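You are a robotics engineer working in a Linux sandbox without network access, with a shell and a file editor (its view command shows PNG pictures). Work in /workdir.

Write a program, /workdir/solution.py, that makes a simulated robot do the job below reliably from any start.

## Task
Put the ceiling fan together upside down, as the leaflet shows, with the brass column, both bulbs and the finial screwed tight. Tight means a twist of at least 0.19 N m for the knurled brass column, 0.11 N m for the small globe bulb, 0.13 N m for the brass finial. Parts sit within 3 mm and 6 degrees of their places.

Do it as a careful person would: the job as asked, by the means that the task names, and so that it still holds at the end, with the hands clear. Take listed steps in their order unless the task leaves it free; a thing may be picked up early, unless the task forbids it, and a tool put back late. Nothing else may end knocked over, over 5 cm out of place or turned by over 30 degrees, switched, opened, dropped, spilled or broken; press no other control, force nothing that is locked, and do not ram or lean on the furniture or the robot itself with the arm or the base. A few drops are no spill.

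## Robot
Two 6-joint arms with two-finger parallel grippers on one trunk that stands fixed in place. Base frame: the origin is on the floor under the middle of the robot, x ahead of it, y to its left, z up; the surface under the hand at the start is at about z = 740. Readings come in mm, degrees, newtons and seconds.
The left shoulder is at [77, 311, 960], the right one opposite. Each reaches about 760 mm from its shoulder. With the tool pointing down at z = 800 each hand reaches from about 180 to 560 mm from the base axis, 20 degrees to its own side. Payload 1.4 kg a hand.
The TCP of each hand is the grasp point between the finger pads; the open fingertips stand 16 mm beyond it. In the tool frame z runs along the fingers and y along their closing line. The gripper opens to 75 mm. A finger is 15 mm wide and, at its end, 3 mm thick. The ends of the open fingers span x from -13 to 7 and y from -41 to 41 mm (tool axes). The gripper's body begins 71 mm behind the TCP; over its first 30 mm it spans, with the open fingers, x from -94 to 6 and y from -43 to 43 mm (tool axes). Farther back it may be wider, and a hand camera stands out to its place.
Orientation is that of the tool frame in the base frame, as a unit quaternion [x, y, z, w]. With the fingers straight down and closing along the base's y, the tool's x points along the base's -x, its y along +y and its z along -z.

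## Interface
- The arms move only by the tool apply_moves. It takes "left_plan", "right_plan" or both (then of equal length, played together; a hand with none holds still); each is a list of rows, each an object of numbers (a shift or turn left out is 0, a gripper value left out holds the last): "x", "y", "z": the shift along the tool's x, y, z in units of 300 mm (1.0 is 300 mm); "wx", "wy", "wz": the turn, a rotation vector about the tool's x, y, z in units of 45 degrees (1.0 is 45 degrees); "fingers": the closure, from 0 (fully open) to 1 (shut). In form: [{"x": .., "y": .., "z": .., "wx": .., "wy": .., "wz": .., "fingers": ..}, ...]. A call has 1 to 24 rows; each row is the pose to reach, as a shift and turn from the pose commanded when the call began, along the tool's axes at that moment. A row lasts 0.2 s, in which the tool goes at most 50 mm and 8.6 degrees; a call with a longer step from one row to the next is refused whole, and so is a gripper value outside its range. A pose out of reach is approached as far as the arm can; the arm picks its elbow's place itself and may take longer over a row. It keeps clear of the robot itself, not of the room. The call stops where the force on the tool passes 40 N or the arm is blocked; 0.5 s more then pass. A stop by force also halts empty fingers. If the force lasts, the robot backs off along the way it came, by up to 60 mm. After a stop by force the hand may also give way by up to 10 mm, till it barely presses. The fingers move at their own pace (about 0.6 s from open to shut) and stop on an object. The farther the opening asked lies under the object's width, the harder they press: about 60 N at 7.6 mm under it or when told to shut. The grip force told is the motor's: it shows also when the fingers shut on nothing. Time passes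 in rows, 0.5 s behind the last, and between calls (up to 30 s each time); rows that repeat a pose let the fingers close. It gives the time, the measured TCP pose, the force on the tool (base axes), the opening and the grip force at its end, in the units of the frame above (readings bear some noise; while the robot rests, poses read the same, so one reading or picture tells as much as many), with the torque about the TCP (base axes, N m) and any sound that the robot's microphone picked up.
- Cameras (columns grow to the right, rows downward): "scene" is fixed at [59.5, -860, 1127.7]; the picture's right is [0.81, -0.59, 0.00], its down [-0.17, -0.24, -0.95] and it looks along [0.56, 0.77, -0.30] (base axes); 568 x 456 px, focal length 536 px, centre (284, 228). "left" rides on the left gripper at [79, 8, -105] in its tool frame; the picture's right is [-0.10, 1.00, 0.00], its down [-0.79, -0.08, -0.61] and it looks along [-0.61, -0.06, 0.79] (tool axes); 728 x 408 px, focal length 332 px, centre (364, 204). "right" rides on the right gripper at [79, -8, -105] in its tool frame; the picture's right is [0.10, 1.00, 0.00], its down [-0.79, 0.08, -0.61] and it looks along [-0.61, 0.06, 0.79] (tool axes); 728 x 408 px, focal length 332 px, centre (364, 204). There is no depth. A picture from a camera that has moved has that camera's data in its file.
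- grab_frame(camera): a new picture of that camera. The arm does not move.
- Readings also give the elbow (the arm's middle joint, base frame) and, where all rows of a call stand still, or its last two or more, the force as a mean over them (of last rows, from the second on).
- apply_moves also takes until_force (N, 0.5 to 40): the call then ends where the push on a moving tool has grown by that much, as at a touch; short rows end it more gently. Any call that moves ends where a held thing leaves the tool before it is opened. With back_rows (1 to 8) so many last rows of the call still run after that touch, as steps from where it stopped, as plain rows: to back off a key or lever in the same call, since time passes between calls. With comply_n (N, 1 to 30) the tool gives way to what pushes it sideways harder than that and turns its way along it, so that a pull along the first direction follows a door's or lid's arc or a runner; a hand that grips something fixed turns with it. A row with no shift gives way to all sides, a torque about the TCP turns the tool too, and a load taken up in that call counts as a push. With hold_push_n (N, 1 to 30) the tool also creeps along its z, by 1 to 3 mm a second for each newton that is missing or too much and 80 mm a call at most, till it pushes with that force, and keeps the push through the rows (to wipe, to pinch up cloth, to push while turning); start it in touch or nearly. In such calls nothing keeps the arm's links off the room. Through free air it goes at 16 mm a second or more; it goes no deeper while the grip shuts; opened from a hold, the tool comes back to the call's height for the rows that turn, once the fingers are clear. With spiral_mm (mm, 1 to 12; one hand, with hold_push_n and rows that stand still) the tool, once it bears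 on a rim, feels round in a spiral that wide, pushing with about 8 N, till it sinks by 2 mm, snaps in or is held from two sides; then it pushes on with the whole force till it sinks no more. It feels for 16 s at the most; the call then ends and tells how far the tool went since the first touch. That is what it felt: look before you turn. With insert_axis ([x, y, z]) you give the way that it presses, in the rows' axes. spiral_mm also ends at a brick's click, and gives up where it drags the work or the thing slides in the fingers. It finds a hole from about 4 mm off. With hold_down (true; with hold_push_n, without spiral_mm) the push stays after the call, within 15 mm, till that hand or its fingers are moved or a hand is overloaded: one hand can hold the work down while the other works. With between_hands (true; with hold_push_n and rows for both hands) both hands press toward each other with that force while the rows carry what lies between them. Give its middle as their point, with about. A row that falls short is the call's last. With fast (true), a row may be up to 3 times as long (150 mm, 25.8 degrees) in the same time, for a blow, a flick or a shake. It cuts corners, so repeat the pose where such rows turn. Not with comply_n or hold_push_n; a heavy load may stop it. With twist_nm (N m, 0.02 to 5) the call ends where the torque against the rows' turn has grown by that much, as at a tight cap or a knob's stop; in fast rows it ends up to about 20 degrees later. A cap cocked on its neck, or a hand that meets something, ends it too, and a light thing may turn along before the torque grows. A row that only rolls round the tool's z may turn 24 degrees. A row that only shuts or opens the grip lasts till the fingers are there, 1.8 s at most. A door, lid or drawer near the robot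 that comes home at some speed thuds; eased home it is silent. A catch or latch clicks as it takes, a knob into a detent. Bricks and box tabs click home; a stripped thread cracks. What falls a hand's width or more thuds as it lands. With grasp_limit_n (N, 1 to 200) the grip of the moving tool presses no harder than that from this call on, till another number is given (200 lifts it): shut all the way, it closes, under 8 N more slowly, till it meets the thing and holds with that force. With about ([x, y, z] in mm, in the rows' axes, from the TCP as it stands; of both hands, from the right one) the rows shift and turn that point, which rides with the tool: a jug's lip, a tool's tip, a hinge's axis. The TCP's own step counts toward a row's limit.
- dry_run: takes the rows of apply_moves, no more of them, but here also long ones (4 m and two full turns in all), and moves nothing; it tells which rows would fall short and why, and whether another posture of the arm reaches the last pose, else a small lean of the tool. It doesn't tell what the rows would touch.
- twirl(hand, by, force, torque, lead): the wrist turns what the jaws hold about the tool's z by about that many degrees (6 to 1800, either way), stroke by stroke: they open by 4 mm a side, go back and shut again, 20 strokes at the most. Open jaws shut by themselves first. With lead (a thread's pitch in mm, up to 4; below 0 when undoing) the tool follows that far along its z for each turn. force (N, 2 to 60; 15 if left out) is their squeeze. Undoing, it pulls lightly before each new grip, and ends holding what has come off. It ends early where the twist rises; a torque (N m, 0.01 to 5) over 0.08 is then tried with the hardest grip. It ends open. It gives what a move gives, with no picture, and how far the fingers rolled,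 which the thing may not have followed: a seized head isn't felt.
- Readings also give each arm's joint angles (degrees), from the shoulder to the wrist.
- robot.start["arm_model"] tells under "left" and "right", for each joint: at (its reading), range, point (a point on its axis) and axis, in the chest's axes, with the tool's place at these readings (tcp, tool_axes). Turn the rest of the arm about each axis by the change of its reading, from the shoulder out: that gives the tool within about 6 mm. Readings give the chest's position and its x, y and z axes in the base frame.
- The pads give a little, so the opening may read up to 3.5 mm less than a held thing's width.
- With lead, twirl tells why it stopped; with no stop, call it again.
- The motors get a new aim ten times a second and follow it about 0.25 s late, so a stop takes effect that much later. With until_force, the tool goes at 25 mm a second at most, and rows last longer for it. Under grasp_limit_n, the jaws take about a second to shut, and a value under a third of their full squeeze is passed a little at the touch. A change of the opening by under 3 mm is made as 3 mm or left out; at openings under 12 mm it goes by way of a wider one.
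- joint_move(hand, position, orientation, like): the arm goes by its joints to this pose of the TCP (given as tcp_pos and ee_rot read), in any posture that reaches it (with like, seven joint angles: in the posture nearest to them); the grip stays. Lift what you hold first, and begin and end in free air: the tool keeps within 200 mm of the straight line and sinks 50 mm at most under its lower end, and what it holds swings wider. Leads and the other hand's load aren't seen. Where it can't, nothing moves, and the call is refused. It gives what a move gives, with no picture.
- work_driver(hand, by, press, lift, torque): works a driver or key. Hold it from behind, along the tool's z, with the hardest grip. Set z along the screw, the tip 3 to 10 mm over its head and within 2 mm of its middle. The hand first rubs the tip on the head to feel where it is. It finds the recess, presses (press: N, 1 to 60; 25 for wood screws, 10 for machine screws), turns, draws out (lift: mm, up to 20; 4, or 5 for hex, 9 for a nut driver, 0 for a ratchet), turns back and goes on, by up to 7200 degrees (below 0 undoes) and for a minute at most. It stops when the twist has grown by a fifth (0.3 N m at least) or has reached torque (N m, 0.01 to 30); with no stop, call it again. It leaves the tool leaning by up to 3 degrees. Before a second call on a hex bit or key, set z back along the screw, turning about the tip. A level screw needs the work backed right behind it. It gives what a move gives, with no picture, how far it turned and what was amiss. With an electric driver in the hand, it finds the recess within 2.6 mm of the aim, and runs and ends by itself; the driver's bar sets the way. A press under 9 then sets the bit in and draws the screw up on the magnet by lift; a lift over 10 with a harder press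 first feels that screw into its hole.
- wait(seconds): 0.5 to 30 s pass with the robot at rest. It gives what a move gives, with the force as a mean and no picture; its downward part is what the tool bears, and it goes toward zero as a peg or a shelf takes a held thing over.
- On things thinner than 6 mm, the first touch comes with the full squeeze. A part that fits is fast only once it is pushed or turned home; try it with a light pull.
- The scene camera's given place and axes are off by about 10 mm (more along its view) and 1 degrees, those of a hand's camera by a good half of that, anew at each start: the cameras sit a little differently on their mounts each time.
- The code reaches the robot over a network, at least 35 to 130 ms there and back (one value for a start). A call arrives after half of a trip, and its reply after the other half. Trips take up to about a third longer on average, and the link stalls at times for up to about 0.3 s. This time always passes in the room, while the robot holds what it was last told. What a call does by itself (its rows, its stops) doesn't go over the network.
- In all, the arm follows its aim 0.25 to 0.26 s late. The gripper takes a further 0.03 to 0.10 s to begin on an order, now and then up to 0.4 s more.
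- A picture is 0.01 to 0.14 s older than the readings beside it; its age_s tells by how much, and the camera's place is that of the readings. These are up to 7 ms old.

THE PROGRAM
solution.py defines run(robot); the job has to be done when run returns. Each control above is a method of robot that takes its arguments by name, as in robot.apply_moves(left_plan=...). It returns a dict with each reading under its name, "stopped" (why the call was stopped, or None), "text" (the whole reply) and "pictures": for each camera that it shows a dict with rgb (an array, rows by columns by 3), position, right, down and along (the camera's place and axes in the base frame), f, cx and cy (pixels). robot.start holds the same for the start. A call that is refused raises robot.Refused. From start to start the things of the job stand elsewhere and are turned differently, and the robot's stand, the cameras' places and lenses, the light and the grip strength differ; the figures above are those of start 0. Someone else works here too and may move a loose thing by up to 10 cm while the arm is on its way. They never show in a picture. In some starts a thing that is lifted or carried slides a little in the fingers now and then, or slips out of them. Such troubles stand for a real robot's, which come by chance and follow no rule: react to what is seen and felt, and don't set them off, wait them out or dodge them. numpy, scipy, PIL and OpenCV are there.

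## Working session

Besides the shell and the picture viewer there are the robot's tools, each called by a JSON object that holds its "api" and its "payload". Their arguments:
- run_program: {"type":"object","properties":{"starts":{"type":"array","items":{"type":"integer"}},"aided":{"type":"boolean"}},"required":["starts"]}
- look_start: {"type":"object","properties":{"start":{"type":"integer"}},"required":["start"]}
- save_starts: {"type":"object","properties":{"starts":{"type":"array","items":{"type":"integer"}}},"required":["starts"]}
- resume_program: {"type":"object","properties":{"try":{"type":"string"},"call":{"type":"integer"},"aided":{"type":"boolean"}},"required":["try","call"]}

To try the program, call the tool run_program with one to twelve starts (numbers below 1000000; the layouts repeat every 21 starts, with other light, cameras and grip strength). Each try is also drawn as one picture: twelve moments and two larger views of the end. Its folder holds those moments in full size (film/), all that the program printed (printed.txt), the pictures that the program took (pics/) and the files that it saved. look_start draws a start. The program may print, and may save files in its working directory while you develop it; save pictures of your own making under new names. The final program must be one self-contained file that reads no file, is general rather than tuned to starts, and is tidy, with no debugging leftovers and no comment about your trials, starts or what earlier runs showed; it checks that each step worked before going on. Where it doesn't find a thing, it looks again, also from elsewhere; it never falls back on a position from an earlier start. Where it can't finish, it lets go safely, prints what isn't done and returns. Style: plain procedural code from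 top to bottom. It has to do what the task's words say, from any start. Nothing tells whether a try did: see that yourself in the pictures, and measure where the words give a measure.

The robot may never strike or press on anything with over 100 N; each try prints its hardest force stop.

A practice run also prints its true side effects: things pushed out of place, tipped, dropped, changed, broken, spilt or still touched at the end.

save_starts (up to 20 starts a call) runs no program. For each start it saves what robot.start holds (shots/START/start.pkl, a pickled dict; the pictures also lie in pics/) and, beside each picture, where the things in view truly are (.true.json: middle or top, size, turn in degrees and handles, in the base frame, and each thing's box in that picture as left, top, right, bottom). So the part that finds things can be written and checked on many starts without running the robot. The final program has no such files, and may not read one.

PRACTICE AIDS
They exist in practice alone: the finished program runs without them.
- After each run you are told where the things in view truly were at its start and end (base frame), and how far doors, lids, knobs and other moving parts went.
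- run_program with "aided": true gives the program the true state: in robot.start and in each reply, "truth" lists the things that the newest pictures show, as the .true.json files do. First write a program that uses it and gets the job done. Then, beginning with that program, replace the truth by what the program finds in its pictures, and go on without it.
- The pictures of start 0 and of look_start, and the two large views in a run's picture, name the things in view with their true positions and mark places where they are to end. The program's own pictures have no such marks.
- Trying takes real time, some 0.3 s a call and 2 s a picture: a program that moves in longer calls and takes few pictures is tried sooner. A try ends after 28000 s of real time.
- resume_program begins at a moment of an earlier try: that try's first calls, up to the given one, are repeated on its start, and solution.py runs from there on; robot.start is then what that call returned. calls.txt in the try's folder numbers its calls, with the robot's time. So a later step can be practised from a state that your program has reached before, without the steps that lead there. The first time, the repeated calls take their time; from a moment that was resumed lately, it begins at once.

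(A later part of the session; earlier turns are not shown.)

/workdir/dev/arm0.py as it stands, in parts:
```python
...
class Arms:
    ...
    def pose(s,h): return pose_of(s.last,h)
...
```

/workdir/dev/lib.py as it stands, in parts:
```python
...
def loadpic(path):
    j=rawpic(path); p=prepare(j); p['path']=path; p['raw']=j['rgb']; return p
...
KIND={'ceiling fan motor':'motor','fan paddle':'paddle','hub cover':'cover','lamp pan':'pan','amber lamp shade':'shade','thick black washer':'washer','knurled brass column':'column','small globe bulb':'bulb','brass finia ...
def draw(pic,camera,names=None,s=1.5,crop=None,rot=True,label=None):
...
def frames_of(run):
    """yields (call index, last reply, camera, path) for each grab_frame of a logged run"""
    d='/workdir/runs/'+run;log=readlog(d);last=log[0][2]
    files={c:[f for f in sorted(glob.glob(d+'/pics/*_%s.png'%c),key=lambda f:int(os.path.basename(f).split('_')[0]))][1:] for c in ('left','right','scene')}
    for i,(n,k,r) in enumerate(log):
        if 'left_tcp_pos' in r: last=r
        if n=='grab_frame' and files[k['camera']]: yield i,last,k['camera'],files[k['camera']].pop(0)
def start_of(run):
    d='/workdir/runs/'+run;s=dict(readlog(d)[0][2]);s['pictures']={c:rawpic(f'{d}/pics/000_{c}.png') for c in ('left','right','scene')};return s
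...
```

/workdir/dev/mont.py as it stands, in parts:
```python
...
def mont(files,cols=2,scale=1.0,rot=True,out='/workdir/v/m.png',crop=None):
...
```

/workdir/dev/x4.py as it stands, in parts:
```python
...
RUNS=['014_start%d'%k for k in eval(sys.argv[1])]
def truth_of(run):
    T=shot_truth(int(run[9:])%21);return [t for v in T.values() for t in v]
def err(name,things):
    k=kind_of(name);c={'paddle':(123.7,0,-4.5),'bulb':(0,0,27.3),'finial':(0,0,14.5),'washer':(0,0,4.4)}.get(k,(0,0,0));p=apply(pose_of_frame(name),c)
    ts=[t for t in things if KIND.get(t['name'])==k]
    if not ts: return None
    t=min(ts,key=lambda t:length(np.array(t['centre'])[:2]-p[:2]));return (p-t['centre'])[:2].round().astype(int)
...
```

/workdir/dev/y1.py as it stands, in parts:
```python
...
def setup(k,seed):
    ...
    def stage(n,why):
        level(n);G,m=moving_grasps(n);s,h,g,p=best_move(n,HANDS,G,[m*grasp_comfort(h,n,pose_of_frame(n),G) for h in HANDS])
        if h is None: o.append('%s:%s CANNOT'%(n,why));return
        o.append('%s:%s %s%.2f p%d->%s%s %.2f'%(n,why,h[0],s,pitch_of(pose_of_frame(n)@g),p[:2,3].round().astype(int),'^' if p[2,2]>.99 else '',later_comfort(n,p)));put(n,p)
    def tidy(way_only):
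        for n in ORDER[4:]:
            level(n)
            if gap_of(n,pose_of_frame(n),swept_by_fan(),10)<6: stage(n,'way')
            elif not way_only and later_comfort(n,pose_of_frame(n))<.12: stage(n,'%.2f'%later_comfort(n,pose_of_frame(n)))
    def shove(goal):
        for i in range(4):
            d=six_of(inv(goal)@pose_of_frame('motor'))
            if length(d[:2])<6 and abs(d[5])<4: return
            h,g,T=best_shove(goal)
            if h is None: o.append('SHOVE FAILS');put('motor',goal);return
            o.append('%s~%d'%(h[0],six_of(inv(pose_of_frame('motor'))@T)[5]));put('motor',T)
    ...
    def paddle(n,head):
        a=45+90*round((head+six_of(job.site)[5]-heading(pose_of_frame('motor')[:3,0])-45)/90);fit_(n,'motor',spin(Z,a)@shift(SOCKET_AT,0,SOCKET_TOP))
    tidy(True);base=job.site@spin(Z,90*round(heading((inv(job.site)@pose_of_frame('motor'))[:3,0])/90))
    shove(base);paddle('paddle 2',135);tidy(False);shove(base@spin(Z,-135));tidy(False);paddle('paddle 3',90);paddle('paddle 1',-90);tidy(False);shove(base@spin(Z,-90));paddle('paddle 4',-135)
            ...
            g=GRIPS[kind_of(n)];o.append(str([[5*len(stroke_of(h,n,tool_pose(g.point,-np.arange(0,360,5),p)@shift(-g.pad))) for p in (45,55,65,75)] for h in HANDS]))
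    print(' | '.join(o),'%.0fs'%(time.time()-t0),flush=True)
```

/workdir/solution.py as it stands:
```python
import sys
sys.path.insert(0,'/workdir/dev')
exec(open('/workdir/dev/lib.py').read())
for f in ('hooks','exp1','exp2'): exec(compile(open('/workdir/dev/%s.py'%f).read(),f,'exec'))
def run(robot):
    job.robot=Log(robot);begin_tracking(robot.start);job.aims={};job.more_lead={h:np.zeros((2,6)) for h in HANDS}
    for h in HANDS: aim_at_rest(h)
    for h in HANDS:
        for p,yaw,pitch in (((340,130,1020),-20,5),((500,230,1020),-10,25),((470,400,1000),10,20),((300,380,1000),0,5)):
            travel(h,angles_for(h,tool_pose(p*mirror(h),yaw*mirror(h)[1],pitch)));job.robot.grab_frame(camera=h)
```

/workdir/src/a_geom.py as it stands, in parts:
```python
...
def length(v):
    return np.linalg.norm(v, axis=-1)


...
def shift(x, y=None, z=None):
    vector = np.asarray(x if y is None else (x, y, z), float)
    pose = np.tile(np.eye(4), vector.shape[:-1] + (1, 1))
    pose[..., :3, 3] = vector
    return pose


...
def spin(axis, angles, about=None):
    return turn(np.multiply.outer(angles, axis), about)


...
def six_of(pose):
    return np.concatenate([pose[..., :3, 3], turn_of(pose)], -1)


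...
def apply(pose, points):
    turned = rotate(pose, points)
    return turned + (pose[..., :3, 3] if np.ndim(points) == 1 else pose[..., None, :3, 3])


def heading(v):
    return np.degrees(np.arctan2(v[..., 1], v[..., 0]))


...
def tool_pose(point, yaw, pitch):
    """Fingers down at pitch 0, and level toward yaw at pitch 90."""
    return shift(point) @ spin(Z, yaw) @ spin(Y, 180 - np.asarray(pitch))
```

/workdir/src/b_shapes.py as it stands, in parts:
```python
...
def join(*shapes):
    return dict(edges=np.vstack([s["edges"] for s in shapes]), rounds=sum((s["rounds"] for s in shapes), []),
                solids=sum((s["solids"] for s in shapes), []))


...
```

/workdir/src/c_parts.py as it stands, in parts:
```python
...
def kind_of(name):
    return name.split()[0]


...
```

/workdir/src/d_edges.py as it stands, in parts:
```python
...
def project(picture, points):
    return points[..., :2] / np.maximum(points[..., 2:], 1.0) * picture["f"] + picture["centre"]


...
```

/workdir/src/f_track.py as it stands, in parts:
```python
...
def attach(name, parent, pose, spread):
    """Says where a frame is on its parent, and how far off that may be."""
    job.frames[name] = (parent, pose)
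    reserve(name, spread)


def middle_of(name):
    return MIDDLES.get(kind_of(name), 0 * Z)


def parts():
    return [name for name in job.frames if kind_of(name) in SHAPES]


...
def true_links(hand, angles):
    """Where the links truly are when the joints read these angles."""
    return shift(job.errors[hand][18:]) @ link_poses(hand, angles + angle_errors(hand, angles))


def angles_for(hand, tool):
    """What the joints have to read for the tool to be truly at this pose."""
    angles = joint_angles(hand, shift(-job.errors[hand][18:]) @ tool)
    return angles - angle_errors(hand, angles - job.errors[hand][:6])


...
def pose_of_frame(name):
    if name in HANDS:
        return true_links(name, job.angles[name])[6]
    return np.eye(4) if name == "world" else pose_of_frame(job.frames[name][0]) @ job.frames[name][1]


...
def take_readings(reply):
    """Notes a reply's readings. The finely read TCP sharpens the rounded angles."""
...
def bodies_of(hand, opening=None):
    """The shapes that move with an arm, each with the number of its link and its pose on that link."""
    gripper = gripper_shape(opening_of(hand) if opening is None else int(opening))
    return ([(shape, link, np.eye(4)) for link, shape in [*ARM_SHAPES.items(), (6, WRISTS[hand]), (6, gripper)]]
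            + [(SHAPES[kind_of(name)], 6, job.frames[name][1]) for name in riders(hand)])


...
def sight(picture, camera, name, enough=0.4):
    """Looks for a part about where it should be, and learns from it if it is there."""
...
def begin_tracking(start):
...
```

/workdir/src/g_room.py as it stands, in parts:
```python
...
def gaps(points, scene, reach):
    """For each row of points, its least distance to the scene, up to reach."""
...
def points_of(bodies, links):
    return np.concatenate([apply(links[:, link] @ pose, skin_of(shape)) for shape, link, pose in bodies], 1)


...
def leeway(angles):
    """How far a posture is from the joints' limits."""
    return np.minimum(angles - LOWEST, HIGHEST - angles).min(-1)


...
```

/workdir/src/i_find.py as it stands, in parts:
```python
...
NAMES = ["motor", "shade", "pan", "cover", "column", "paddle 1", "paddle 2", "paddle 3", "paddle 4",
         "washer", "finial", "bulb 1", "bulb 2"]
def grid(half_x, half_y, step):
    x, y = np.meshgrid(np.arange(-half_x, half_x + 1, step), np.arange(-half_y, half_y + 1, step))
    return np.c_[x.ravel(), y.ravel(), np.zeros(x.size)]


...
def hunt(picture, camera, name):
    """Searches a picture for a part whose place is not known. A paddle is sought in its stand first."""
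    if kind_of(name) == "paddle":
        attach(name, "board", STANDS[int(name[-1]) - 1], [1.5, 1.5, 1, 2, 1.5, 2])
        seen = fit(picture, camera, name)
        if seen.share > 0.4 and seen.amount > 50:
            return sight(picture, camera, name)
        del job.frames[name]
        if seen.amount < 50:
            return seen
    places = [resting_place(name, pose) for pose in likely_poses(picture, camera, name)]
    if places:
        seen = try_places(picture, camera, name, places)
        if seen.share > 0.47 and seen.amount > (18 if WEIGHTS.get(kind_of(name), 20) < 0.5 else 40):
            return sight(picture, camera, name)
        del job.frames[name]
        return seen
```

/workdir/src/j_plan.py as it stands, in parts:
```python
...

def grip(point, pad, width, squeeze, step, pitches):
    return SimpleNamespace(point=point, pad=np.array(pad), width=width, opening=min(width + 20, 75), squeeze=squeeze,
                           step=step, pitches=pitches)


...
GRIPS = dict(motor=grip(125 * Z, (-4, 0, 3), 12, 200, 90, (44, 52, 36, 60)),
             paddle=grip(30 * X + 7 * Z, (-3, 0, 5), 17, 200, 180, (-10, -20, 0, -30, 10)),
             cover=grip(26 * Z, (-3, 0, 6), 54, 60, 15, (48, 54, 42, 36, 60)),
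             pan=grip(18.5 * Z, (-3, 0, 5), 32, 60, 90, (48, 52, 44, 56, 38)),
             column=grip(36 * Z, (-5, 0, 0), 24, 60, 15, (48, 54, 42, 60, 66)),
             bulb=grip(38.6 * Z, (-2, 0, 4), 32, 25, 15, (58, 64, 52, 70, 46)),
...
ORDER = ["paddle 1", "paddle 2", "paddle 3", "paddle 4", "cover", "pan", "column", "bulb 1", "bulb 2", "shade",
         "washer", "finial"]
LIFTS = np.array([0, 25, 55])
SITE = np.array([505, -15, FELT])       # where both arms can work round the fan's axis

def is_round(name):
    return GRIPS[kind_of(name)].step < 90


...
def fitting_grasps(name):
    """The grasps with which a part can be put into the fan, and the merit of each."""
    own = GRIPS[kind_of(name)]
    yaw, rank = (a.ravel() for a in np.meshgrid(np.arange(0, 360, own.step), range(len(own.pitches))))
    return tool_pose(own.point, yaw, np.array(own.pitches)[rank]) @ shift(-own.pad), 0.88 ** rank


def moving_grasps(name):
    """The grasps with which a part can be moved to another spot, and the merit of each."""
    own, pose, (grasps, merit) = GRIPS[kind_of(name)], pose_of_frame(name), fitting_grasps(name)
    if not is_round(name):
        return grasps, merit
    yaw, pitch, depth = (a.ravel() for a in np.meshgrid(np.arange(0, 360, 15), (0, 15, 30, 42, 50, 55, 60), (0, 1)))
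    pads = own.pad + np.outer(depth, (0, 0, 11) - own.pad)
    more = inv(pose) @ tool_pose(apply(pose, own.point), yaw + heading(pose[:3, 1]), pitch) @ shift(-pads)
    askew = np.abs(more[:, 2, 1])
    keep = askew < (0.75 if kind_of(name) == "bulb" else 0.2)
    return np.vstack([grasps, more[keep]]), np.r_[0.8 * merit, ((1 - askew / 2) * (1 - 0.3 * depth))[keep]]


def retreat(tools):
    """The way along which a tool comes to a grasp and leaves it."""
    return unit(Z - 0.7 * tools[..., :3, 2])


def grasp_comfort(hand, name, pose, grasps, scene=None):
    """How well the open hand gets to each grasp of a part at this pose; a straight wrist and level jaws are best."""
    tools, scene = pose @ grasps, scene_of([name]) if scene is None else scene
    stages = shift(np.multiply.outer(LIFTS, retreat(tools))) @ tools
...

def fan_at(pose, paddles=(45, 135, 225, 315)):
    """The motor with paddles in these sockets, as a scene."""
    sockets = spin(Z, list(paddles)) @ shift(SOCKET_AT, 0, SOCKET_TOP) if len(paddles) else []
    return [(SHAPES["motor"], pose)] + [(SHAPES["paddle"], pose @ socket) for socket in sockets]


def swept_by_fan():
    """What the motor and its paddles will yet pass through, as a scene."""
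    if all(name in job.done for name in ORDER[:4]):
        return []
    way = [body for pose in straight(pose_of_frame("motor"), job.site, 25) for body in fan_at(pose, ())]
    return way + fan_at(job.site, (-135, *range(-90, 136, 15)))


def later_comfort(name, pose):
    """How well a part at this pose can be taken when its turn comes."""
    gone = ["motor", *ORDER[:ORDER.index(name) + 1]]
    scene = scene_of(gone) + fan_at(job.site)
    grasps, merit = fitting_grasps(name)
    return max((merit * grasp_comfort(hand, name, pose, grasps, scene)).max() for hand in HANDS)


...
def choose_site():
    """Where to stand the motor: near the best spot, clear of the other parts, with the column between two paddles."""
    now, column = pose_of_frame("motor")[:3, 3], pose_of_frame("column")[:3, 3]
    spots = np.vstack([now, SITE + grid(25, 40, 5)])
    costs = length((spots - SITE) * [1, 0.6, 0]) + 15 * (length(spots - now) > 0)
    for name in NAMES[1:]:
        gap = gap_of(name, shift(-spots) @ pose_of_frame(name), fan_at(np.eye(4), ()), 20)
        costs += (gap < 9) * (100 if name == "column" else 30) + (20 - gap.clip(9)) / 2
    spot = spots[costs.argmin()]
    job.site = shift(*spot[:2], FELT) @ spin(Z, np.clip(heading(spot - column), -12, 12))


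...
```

```bash
cd /workdir/dev; cat > y3.py <<'EOF'
from y1 import *
put=setup(1,1)
for h in HANDS: job.errors[h][:6]=0
heads=np.arange(-180,180,15)
print(' '*22,' '.join('%4d'%a for a in heads))
for site in ((505,-15),(490,-15),(515,0),(505,-40)):
  for h in HANDS:
      row=[]
      for a in heads:
        best=(-99,0,0);M=shift(*site,FELT)@spin(Z,a-45)
        for at in (10,30,45):
          for p in (-35,-30,-20,-10,0,10,20,30,40):
            T=M@spin(Z,45)@shift(SOCKET_AT,0,SOCKET_TOP)@tool_pose([at,0,8],0,p)@shift(3,0,-6);q=angles_for(h,shift(np.outer([0,20,35],Z))@T);l=leeway(q).min()
            if l>best[0] and l>0 and gaps(points_of(bodies_of(h,30)[1:5],true_links(h,q[:1])),[(SHAPES['motor'],M)],10)[0]>1: best=(l,at,p)
        row.append(best)
      print('%-22s'%(str(site)+h),' '.join('%4d'%b[0] if b[0]>0 else '   .' for b in row));
      if site==(505,-15):
          for j in (1,2): print(' '*22,' '.join('%4d'%b[j] if b[0]>0 else '   .' for b in row))
EOF
python y3.py; grep -n "paddle(" ../runs/011_start7/solution.py | head; grep -i -n "shove\|motor \[" ../runs/011_start7/trace.txt | head -20
```

```text
                       -180 -165 -150 -135 -120 -105  -90  -75  -60  -45  -30  -15    0   15   30   45   60   75   90  105  120  135  150  165
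(505, -15)left            .    8   21    .    .    .    1   14   19   21   21   20   16    6    .    .    .   11   14    .    .    .    .    .
                          .   45   10    .    .    .   30   30   30   30   30   30   30   30    .    .    .   10   45    .    .    .    .    .
                          .  -35  -35    .    .    .   40   40   40   40   40   40   40   40    .    .    .  -35  -35    .    .    .    .    .
(505, -15)right           .    .    .    .    .    .   19   11    .    .   16   25   30   32   33   32   31   27   20    5    .    .   25    6
                          .    .    .    .    .    .   45   10    .    .   30   30   30   30   30   30   30   30   30   30    .    .   45   45
                          .    .    .    .    .    .  -35  -35    .    .   40   40   40   40   40   40   40   40   40   40    .    .  -35  -35
(490, -15)left            .   10   22    .    .    3   18   25   28   30   30   29   26   19    7    .    .   17   14    .    .    .    .    .
(490, -15)right           .    .    .    .    .    .   19   16    .   14   26   33   37   39   40   40   38   35   29   20    1    1   26    8
(515, 0)left              .    6   23    .    .    .    .   13   19   21   21   20   17    8    .    .    .    5   17    .    .    .    .    .
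(515, 0)right             .    .    .    .    .    .   17    5    .    .    .    8   17   20   21   21   19   13    .    .    .    .   23    6
(505, -40)left            .   10   12    .    .    .    .    .    .    4    4    .    .    .    .    .    .   11   11    .    .    .    .    .
(505, -40)right           .    .    .    .    .    3   23   10    .   17   28   34   38   40   40   40   38   34   28   18    .    8   23    4
18:        paddle(h,ps[1],135)
7:  23.3 at motor [ 1.   0.7  3.6  0.2 -0.6  0.2]
8:  24.9 at motor [-0.1 -0.6  1.   0.1 -0.1  0. ]
11:  29.2 shoved [ 5.2 -0.1 -0.2  0.1 -0.7  0.1] F [10.3  2.1 -2.2] M [-0.11  0.22  0.02] o 11.8 g 58
12:  30.8 shoved [ 4.2  0.5 -0.9  0.1 -0.6  0.2] F [10.3  1.  -1.8] M [-0.07 -0.05  0.09] o 11.8 g 58
13:  32.3 shoved [ 0.1 -1.1 -1.1 -0.2 -0.2 -0.2] F [12.1  1.4 -0.5] M [0.   0.12 0.01] o 11.8 g 58
16:  37.4 motor [505.42 -60.63 749.01   0.02   0.02  -0.73]
66: 105.6 at motor [-0.9 -0.8 -1.5  0.1  0.2 -0.2]
69: 116.7 shoved [ 3.   0.6  0.3  0.2 -0.9 -0.6] F [-0.7 -1.1  0.8] M [ 0.19 -0.29  0.35] o 11.8 g 57
72: 121.6 motor [505.99 -62.09 749.08   0.01   0.01 -91.11]
```

```bash
cd /workdir/dev; cat > y3.py <<'EOF'
from y1 import *
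put=setup(1,1)
for h in HANDS: job.errors[h][:6]=0
H=dict(left=[70,75,80,85,90,95,-135,-140,-145,-150,-155,-160],right=[-70,-75,-80,-85,-90,-95,135,140,145,150,155,160])
print(' '*26,' '.join('%4d'%a for a in H['left']))
for site in ((505,0),(505,-15),(495,0),(485,0),(470,0),(515,0)):
  for h in HANDS[:1+(site[1]!=0)]:
    for p in (0,-15):
      row=[]
      for a in H[h]:
        M=shift(*site,FELT)@spin(Z,a-45)
        T=M@spin(Z,45)@shift(SOCKET_AT,0,SOCKET_TOP)@tool_pose([26,0,8],0,p)@shift(3,0,-6);q=angles_for(h,shift(np.outer([0,20,35],Z))@T);row.append(leeway(q).min())
      print('%-26s'%(str(site)+h+str(p)),' '.join('%4d'%b if b>0 else '   .' for b in row));
for y,x in ((275,410),(325,410),(450,410),(500,410),(450,360)):
    print(x,y,[int(leeway(angles_for('left',shift(np.outer([0,30,55],Z))@tool_pose([x,y,781],0,p)@shift(3,0,-6))).min()) for p in (0,-10,-15,-20,-25,-30)])
EOF
python y3.py
```

```text
                             70   75   80   85   90   95 -135 -140 -145 -150 -155 -160
(505, 0)left0                 .    .    3    8    5    0    .    .    .    5    9    3
(505, 0)left-15               .    5   13   15   10    4    .    .    9   16   13    7
(505, -15)left0               .    .    .    5    4    .    .    .    .    .    5    4
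(505, -15)left-15             .    2   12   14    8    2    .    .    0   11   14    9
(505, -15)right0              .    0    6   10    7    2    .    .    6    9    7    2
(505, -15)right-15            .    6   14   17   12    6    .    6   13   17   12    6
(495, 0)left0                 .    3    7   10    5    .    .    .    4    8    9    4
(495, 0)left-15               .    9   16   15    9    4    .    1   11   17   14    8
(485, 0)left0                 2    7   11   10    4    .    .    2    7   10   10    5
(485, 0)left-15               5   13   19   15    9    3    .    5   12   18   15    9
(470, 0)left0                 8   12   14    9    4    .    1    7   10   13   12    6
(470, 0)left-15              11   17   19   14    8    2    .    8   14   20   17   11
(515, 0)left0                 .    .    .    4    6    0    .    .    .    2    7    2
(515, 0)left-15               .    .    9   16   10    4    .    .    6   14   12    6
410 275 [35, 21, 14, 6, 0, -9]
410 325 [35, 21, 14, 6, 0, -9]
410 450 [31, 17, 9, 1, -7, -21]
410 500 [28, 13, 5, -3, -20, -24]
360 450 [37, 25, 19, 12, 6, 0]
```

```bash
cd /workdir; sed -i 's/if seen.share > 0.47 and seen.amount > (18/if seen.share > 0.42 and seen.amount > (16/' src/i_find.py; cd dev; cat > x6.py <<'EOF'
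from x4 import *
ims=[]
def crop_at(pic,c,n,label,R=40,s=2.7):
    p=project(pic,apply(inv(pose_of_frame(c+' camera'))@pose_of_frame(n),middle_of(n)));H,W=pic['floor'].shape;x,y=W-1-p[0],H-1-p[1]
    x=int(np.clip(x,R,W-R));y=int(np.clip(y,R,H-R));return draw(pic,c,[n],s=s,crop=(x-R,y-R,x+R,y+R),label=label)
for run in RUNS:
    s=start_of(run);begin_tracking(s);things=truth_of(run);attach('board','world',shift(560,-25,FELT),[45,45,.2,.1,.1,2])
    for i,r,c,p in frames_of(run):
        take_readings(r);pic=loadpic(p)
        for n in ['motor','board']+NAMES[1:]:
            r=hunt(pic,c,n) if n not in job.frames else sight(pic,c,n)
            if n in job.frames and kind_of(n)=='bulb' and pose_of_frame(n)[0,3]>600 and r.amount>12: ims.append(crop_at(pic,c,n,'%s %d/%.2f'%(run[9:],r.amount,r.share)))
    for n in('bulb 1','bulb 2','finial'):
        if n in job.frames:
            T=pose_of_frame(n);t=min([t for t in things if KIND.get(t['name'])==kind_of(n)],key=lambda t:length(t['centre']-T[:3,3]));g=t['centre']+11.3*T[:3,2]
            print(run,n,t['centre'],'yaw',t['yaw'],'fit heading %.0f'%heading(T[:3,2]),'r globe %.0f %.0f'%tuple(length((g-SHOULDERS[h])[:2]) for h in HANDS),err(n,things))
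    print([ (j['range']) for j in s['arm_model']['right']['joints']] if run==RUNS[0] and 'joints' in s['arm_model']['right'] else '')
mont(ims,9,1,rot=False)
EOF
export OMP_NUM_THREADS=1; python x6.py 21,23,25,35
```

```text
014_start21 bulb 1 [469.0, -172.0, 761.0] yaw -84.0 fit heading 66 r globe 620 436 [-1 10]
014_start21 bulb 2 [719.0, -62.0, 761.0] yaw -24.0 fit heading 126 r globe 742 698 [-3 13]
014_start21 finial [355.0, -89.0, 761.0] yaw -170.0 fit heading -79 r globe 498 358 [-1  7]

014_start23 bulb 1 [729.0, -37.0, 761.0] yaw 50.0 fit heading -100 r globe 752 713 [-4 -7]
014_start23 bulb 2 [481.0, -172.0, 761.0] yaw 9.0 fit heading -147 r globe 631 430 [-5 -6]

014_start25 bulb 1 [441.0, -207.0, 761.0] yaw 126.0 fit heading -83 r globe 644 391 [-2  2]
014_start25 bulb 2 [787.0, -271.0, 761.0] yaw 21.0 fit heading -126 r globe 925 721 [-2  3]
014_start25 finial [358.0, -269.0, 761.0] yaw -129.0 fit heading -38 r globe 653 308 [-1  3]

014_start35 bulb 1 [468.0, -226.0, 761.0] yaw 35.0 fit heading -179 r globe 659 404 [-8 -5]
014_start35 bulb 2 [723.0, -42.0, 761.0] yaw -19.0 fit heading 121 r globe 737 710 [-9 -6]
014_start35 finial [469.0, -291.0, 761.0] yaw -137.0 fit heading -48 r globe 730 417 [-8 -4]
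```

View /workdir/v/m.png

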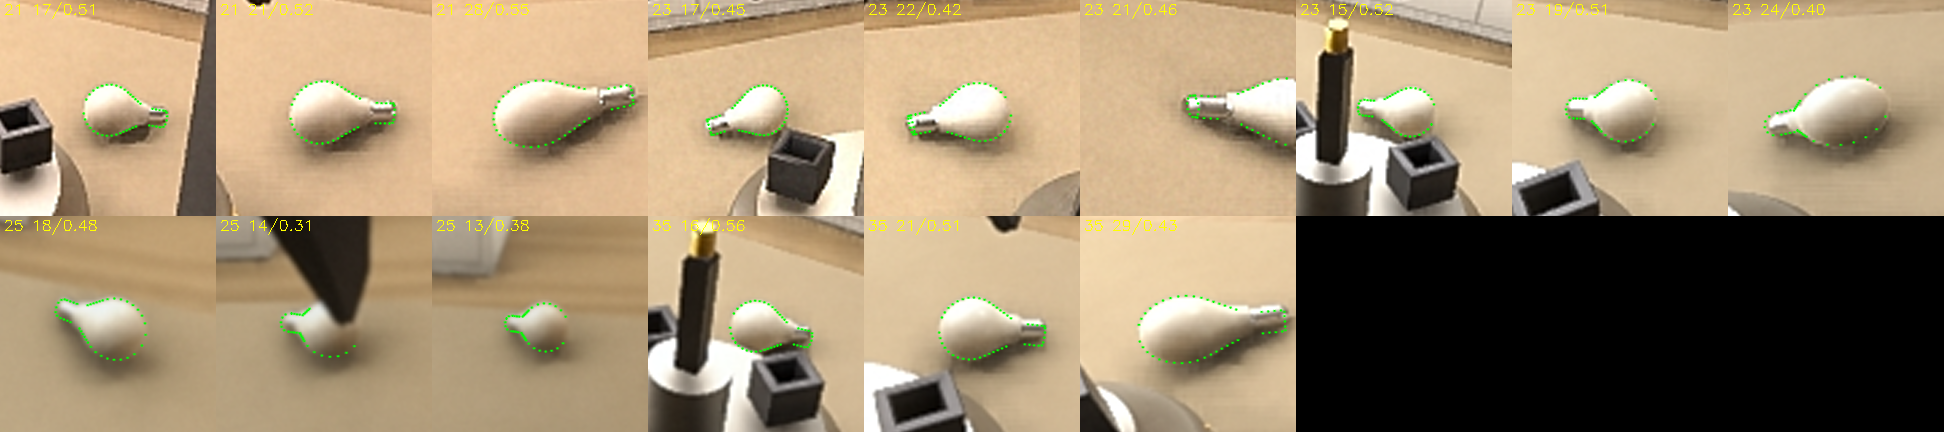

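```bash
cd /workdir; python - <<'EOF'
p='src/j_plan.py';s=open(p).read()
a=s.index('def moving_grasps');b=s.index('def retreat')
s=s[:a]+'''def moving_grasps(name):
    """The grasps with which a part can be moved to another spot, and the merit of each."""
    own, pose, (grasps, merit) = GRIPS[kind_of(name)], pose_of_frame(name), fitting_grasps(name)
    if not is_round(name):
        return grasps, merit
    hands = [(pitch, 0, own.pad, 1) for pitch in (0, 15, 30, 42, 50)]
    if kind_of(name) == "bulb":
        hands += [(pitch, roll, np.array([3, 0, depth]), 0.8 - depth / 30) for depth in (6, 9, 12)
                  for pitch, roll in ((52, 0), (55, 0), (57, 15), (57, -15), (59, 25), (59, -25))]
    grasps, merits = [grasps], [0.8 * merit]
    for pitch, roll, pad, worth in hands:
        tools = tool_pose(apply(pose, own.point), heading(pose[:3, 1]) + np.arange(0, 360, 10), pitch)
        more = inv(pose) @ tools @ spin(Z, roll) @ shift(-pad)
        askew = np.abs(more[:, 2, 1])
        keep = askew < (0.94 if kind_of(name) == "bulb" else 0.2)
        grasps.append(more[keep])
        merits.append(worth * (1 - askew[keep] ** 2))
    return np.vstack(grasps), np.concatenate(merits)


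'''+s[b:]
s=s.replace("def grip(point, pad, width, squeeze, step, pitches):\n    return SimpleNamespace(point=point, pad=np.array(pad), width=width, opening=min(width + 20, 75), squeeze=squeeze,","def grip(point, pad, width, opening, squeeze, step, pitches):\n    return SimpleNamespace(point=point, pad=np.array(pad), width=width, opening=opening, squeeze=squeeze,")
for k,w,o in (('motor',12,40),('paddle',17,38),('cover',54,72),('pan',32,48),('column',24,46),('bulb',32,46),('shade',38,60),('washer',34,52),('finial',24,42)):
    import re
    s,n=re.subn(r"(%s=grip\([^()]*\([^()]*\), %d), "%(k,w),r"\1, %d, "%o,s);assert n==1,k
s=s.replace("paddle=grip(30 * X + 7 * Z, (-3, 0, 5), 17, 38, 200, 180, (-10, -20, 0, -30, 10))","paddle=grip(26 * X + 8 * Z, (-3, 0, 6), 17, 38, 200, 180, (-12, -16, -8, -20, -4, 0, 6))")
s=s.replace("SITE = np.array([505, -15, FELT]) ","SITE = np.array([492, -3, FELT])  ")
s=s.replace("def fan_at(pose, paddles=(45, 135, 225, 315)):","def fan_at(pose, paddles=(-150, -60, 30, 120)):")
s=s.replace("fan_at(job.site, (-135, *range(-90, 136, 15)))","fan_at(job.site, (-150, *range(-90, 121, 15)))")
s=s.replace('''    """Where to stand the motor: near the best spot, clear of the other parts, with the column between two paddles."""
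    now, column = pose_of_frame("motor")[:3, 3], pose_of_frame("column")[:3, 3]
''','''    """Where to stand the motor: near the best spot and, if it can be, clear of the other parts."""
    now = pose_of_frame("motor")[:3, 3]
''').replace("SITE + grid(25, 40, 5)])","SITE + grid(24, 24, 3)])").replace("costs = length((spots - SITE) * [1, 0.6, 0]) + 15 * (length(spots - now) > 0)","costs = length(spots - SITE)")
s=s.replace('''    spot = spots[costs.argmin()]
    job.site = shift(*spot[:2], FELT) @ spin(Z, np.clip(heading(spot - column), -12, 12))
''','''    job.site = shift(spots[costs.argmin()])
''').replace('''    now = pose_of_frame("motor")[:3, 3]
    spots = np.vstack([now, SITE + grid(24, 24, 3)])''','''    spots = SITE + grid(24, 24, 3)''')
open(p,'w').write(s)
p='dev/y1.py';s=open(p).read()
s=s.replace("head+six_of(job.site)[5]-heading","head-heading")
a=s.index("    tidy(True);base");b=s.index("    for n in ORDER[4:]:\n        S=")
s=s[:a]+'''    tidy(False);base=job.site@spin(Z,90*round((heading(pose_of_frame('motor')[:3,0])-51)/90)+51)
    shove(base);paddle('paddle 2',-84);tidy(False);shove(base@spin(Z,90));tidy(False);paddle('paddle 1',-84);shove(base@spin(Z,78));paddle('paddle 4',84);tidy(False);shove(base@spin(Z,114));paddle('paddle 3',-150)
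'''+s[b:]
s=s.replace("        o.append('%s:%s %s%.2f","        if why!='way' and later_comfort(n,p)<.12: o.append('%s:later'%n);return\n        o.append('%s:%s %s%.2f")
s=s.replace("if h is None: o.append('%s:%s CANNOT'%(n,why));return","if h is None: o.append('%s:no'%n);return")
s=s.replace("print(' | '.join(o)","print(' | '.join(o).replace('paddle ','P').replace('bulb ','B').replace(':0.00',':')")
open(p,'w').write(s)
EOF
cd dev; export OMP_NUM_THREADS=1 OPENBLAS_NUM_THREADS=1; (python y1.py "range(0,21,2)" 0 > /tmp/a.txt 2>&1 &  python y1.py "range(1,21,2)" 0 > /tmp/b.txt 2>&1; wait); cat /tmp/a.txt /tmp/b.txt | sed 's/ | /|/g; s/  */ /g'
```

```text
0 site [492 -3 0]|column: l0.89 p42->[456 432]^ 1.00|B1: r0.79 p0->[ 365 -196] 0.88|B2: r0.07 p54->[ 366 -249] 0.94|washer: l0.52 p0->[501 417]^ 0.52|finial: l0.54 p29->[387 389] 0.60|l~-39|P2 r0.25 p-7|l~77|r~12|P1 r0.20 p-7|l~-11|P4 FAILS|r~36|P3 l0.33 p-12|cover l0.94 p48|pan l0.45 p52|column l1.00 p48|B1 r0.34 p64|B2 r0.92 p58|shade r0.98 p60|washer l0.52 p45|finial l0.60 p74 5s
2 site [504 -9 0]|column:0.05 r0.88 p42->[ 396 -218]^ 1.00|B1: r0.65 p0->[ 382 -326] 0.88|B2:no|washer: l0.44 p15->[401 347]^ 0.50|finial: r0.01 p15->[ 412 -150] 0.71|r~-39|P2 r0.24 p-12|B2: r0.01 p57->[ 414 -399] 0.72|l~77|r~12|P1 r0.15 p-7|l~-11|P4 l0.02 p-12|r~36|P3 FAILS|cover l0.89 p48|pan l0.45 p52|column r0.99 p48|B1 r0.30 p64|B2 r0.71 p64|shade r0.44 p68|washer l0.49 p45|finial r0.71 p68 8s
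4 site [504 -15 0]|B1: r0.58 p0->[ 373 -169] 0.88|B2:no|washer: l0.50 p0->[481 387]^ 0.53|r~-39|P2 r0.36 p-12|B2:no|r~89|B2:no|P1 r0.27 p-7|l~-11|P4 FAILS|B2:no|r~36|P3 l0.08 p-15|cover l0.89 p48|pan l0.66 p48|column l0.31 p60|B1 r0.30 p64|B2 FAILS|shade r0.97 p60|washer l0.52 p45|finial r0.85 p68 4s
6 site [492 -3 0]|cover:no|B2: r0.54 p15->[ 354 -232] 1.00|washer:0.12 l0.51 p0->[351 -3]^ 0.53|finial: r0.89 p15->[ 337 -386] 0.88|l~-39|P2 r0.37 p-12|cover:no|l~77|r~12|cover:no|P1 r0.36 p-12|l~-11|P4 l0.34 p-12|cover: r0.66 p50->[ 462 -412]^ 1.00|r~36|P3 l0.31 p-12|cover r1.00 p48|pan l0.66 p48|column l0.97 p48|B1 r0.26 p64|B2 r0.98 p58|shade r0.99 p60|washer l0.51 p45|finial r0.88 p68 6s
8 site [492 -3 0]|B1: r0.92 p0->[ 323 -233] 1.00|B2: r0.46 p50->[ 369 -158] 0.88|r~-41|P2 r0.37 p-12|l~78|r~11|P1 r0.35 p-12|l~-12|P4 l0.34 p-12|r~36|P3 FAILS|cover l0.78 p48|pan l0.67 p48|column l0.98 p48|B1 r0.08 p70|B2 r0.86 p58|shade r0.97 p60|washer r0.43 p50|finial r0.51 p68 4s
10 site [498 -12 0]|cover:no|B1: r0.69 p0->[ 375 -177] 0.88|B2: r0.34 p42->[ 366 -285] 1.00|washer: l0.43 p15->[392 358]^ 0.52|r~-39|P2 r0.29 p-7|cover:no|l~77|r~12|cover:no|P1 r0.20 p-7|l~-11|P4 l0.35 p-12|cover:no|r~36|P3 l0.19 p-12|cover FAILS|pan l0.67 p48|column l0.50 p54|B1 r0.30 p64|B2 r0.98 p58|shade r0.97 p60|washer l0.51 p45|finial r0.71 p68 6s
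12 site [492 -3 0]|B2: r0.39 p15->[ 382 -123] 0.88|washer:0.07 l0.53 p0->[350 -5]^ 0.53|finial: r0.12 p0->[ 341 -184] 0.78|r~-39|P2 r0.37 p-12|l~77|r~12|P1 r0.36 p-12|l~-11|P4 l0.35 p-12|r~36|P3 l0.34 p-12|cover l0.77 p48|pan l0.67 p48|column l0.97 p48|B1 r0.20 p70|B2 r0.86 p58|shade r0.97 p60|washer l0.53 p45|finial r0.77 p68 6s
14 site [504 -9 0]|column:0.05 r0.83 p42->[ 396 -198]^ 0.94|B1: r0.63 p0->[ 384 -307] 0.88|B2:no|washer: l0.43 p15->[401 347]^ 0.50|finial: r0.26 p0->[ 412 -150] 0.71|r~-39|P2 r0.20 p-12|B2: r0.01 p56->[ 414 -399] 0.72|l~72|r~18|P1 r0.12 p-7|l~-12|P4 l0.01 p-12|r~36|P3 FAILS|cover l0.89 p48|pan l0.68 p48|column r0.93 p48|B1 r0.30 p64|B2 r0.71 p64|shade r0.97 p60|washer l0.49 p45|finial r0.71 p68 8s
16 site [504 -9 0]|column:0.05 l0.80 p42->[396 342]^ 1.00|B1: r0.19 p14->[ 391 -131] 0.88|B2: r0.55 p42->[ 363 -439] 0.94|washer: r0.25 p29->[ 401 -313]^ 0.53|finial: r0.57 p0->[ 390 -231] 0.77|r~-35|P2 r0.22 p-12|l~77|r~12|P1 r0.14 p-7|l~-11|P4 l0.36 p-12|r~36|P3 l0.06 p-15|cover l0.89 p48|pan l0.68 p48|column l1.00 p48|B1 r0.30 p64|B2 r0.92 p58|shade r0.98 p60|washer r0.52 p45|finial r0.77 p68 5s
18 site [504 -9 0]|column:0.05 r0.83 p42->[ 396 -198]^ 0.94|B2: r0.44 p42->[ 365 -420] 1.00|finial: r0.77 p15->[ 387 -318] 0.88|r~-39|P2 r0.37 p-12|l~77|r~12|P1 r0.34 p-7|l~-11|P4 l0.13 p-12|r~36|P3 l0.01 p-15|cover l0.89 p48|pan l0.68 p48|column r0.93 p48|B1 r0.32 p64|B2 r0.98 p58|shade r0.67 p68|washer l0.53 p45|finial r0.87 p68 3s
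20 site [492 -3 0]|B1: r0.84 p0->[ 353 -204] 1.00|B2: r0.97 p15->[ 371 -258] 1.00|l~-38|P2 r0.37 p-12|l~77|r~12|P1 r0.36 p-12|l~-11|P4 l0.26 p-7|r~36|P3 l0.15 p-12|cover l0.76 p48|pan l0.66 p48|column l0.97 p48|B1 r0.34 p64|B2 r0.98 p58|shade r0.97 p60|washer r0.51 p45|finial r0.87 p68 5s
1 site [501 -6 0]|B2: r0.12 p50->[ 398 -271] 0.53|washer: l0.44 p15->[398 353]^ 0.52|finial: r0.51 p0->[ 384 -195] 0.60|r~-39|P2 r0.37 p-12|l~77|r~12|P1 r0.31 p-7|l~-11|P4 l0.14 p-7|r~36|P3 l0.02 p-12|cover l0.89 p48|pan l0.68 p48|column l0.14 p60|B1 r0.26 p64|B2 r0.52 p70|shade r0.97 p60|washer l0.52 p45|finial r0.60 p74 5s
3 site [504 -12 0]|B1: r0.55 p14->[ 379 -166] 0.88|B2: r0.43 p42->[ 404 -234] 0.82|washer: l0.39 p14->[397 350]^ 0.50|r~33|P2 r0.37 p-12|r~89|P1 r0.34 p-7|l~-11|P4 l0.16 p-12|r~36|P3 l0.02 p-15|cover l0.89 p48|pan l0.68 p48|column l0.13 p60|B1 r0.30 p64|B2 r0.80 p58|shade r0.98 p60|washer l0.49 p45|finial r0.69 p68 5s
5 site [501 -6 0]|column: r0.83 p42->[ 395 -197]^ 0.94|B1: r0.64 p0->[ 383 -325] 0.88|B2: r0.57 p42->[ 366 -439] 0.94|r~-39|P2 r0.37 p-12|l~77|r~12|P1 r0.34 p-7|l~-11|P4 l0.46 p-12|r~36|P3 l0.01 p-19|cover l0.89 p48|pan l0.68 p48|column r0.93 p48|B1 r0.30 p64|B2 r0.92 p58|shade r0.99 p60|washer r0.49 p45|finial r0.30 p74 4s
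7 site [504 -9 0]|column:0.05 l0.80 p42->[396 342]^ 1.00|B2: r0.43 p42->[ 401 -331] 0.82|finial: r0.60 p0->[ 409 -153] 0.77|r~-39|P2 r0.23 p-12|l~77|r~12|P1 r0.15 p-7|l~-11|P4 l0.15 p-12|r~36|P3 l0.01 p-15|cover l0.89 p48|pan l0.68 p48|column l1.00 p48|B1 r0.27 p70|B2 r0.80 p58|shade r0.97 p60|washer l0.52 p45|finial r0.76 p68 4s
9 site [504 -9 0]|column:0.05 r0.88 p42->[ 396 -278]^ 1.00|B1: l0.58 p42->[363 341] 1.00|B2: r0.41 p42->[ 391 -131] 0.88|washer: r0.53 p0->[ 421 -213]^ 0.53|r~-39|P2 r0.20 p-12|l~77|r~12|P1 r0.12 p-7|l~-11|P4 l0.36 p-12|r~36|P3 l0.05 p-15|cover l0.89 p48|pan l0.68 p48|column r0.99 p48|B1 l0.89 p58|B2 r0.79 p58|shade r0.97 p60|washer r0.52 p45|finial r0.77 p68 5s
11 site [516 -3 0]|B1:0.10 r0.62 p0->[ 384 -204] 0.88|B2: r0.38 p42->[ 363 -295] 0.88|washer: l0.28 p0->[401 47]^ 0.48|r~-39|P2 r0.03 p-12|l~77|r~12|P1 FAILS|l~-11|P4 l0.12 p-12|r~36|P3 FAILS|cover l0.85 p48|pan l0.68 p48|column l0.47 p54|B1 r0.32 p70|B2 r0.86 p64|shade r0.98 p60|washer r0.45 p45|finial r0.53 p68 6s
13 site [504 -9 0]|column:0.05 r0.88 p42->[ 396 -218]^ 1.00|B1: r0.26 p29->[ 391 -131] 0.88|B2: r0.23 p15->[ 363 -439] 0.94|r~-39|P2 r0.37 p-12|l~77|r~12|P1 r0.31 p-7|l~-11|P4 l0.29 p-12|r~36|P3 l0.03 p-15|cover l0.89 p48|pan l0.68 p48|column r0.99 p48|B1 r0.30 p64|B2 r0.92 p58|shade r0.97 p60|washer r0.16 p50|finial r0.75 p68 4s
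15 site [492 -3 0]|B1: r0.46 p0->[ 334 -233] 1.00|B2: r0.53 p50->[ 380 -122] 0.88|washer: l0.52 p0->[351 -3]^ 0.53|finial: r0.65 p15->[ 337 -386] 0.88|l~-39|P2 r0.37 p-12|l~77|r~12|P1 r0.36 p-12|l~-11|P4 l0.36 p-12|r~36|P3 l0.27 p-12|cover l0.83 p48|pan l0.66 p48|column l0.97 p48|B1 r0.34 p64|B2 r0.86 p58|shade r0.98 p60|washer l0.53 p45|finial r0.88 p68 6s
17 site [492 -3 0]|B1: r0.99 p14->[ 314 -233] 1.00|B2: r0.07 p52->[ 376 -130] 0.82|finial: r0.85 p15->[ 337 -386] 0.88|l~-39|P2 r0.37 p-12|l~77|r~12|P1 r0.36 p-12|l~-11|P4 l0.31 p-12|r~36|P3 l0.20 p-15|cover l0.83 p48|pan l0.66 p48|column l0.97 p48|B1 r0.31 p70|B2 r0.80 p58|shade r0.97 p60|washer l0.51 p45|finial r0.88 p68 4s
19 site [504 -9 0]|column:0.05 r0.88 p42->[ 396 -438]^ 1.00|B1: r0.62 p0->[ 373 -169] 0.88|B2: r0.55 p15->[ 380 -345] 0.88|washer: l0.41 p15->[401 347]^ 0.50|r~-39|P2 r0.37 p-12|l~77|r~12|P1 r0.29 p-7|l~-11|P4 l0.19 p-12|r~36|P3 l0.01 p-15|cover l0.89 p48|pan l0.68 p48|column r0.99 p48|B1 r0.30 p64|B2 r0.86 p58|shade r0.66 p68|washer l0.50 p45|finial r0.68 p68 5s
```

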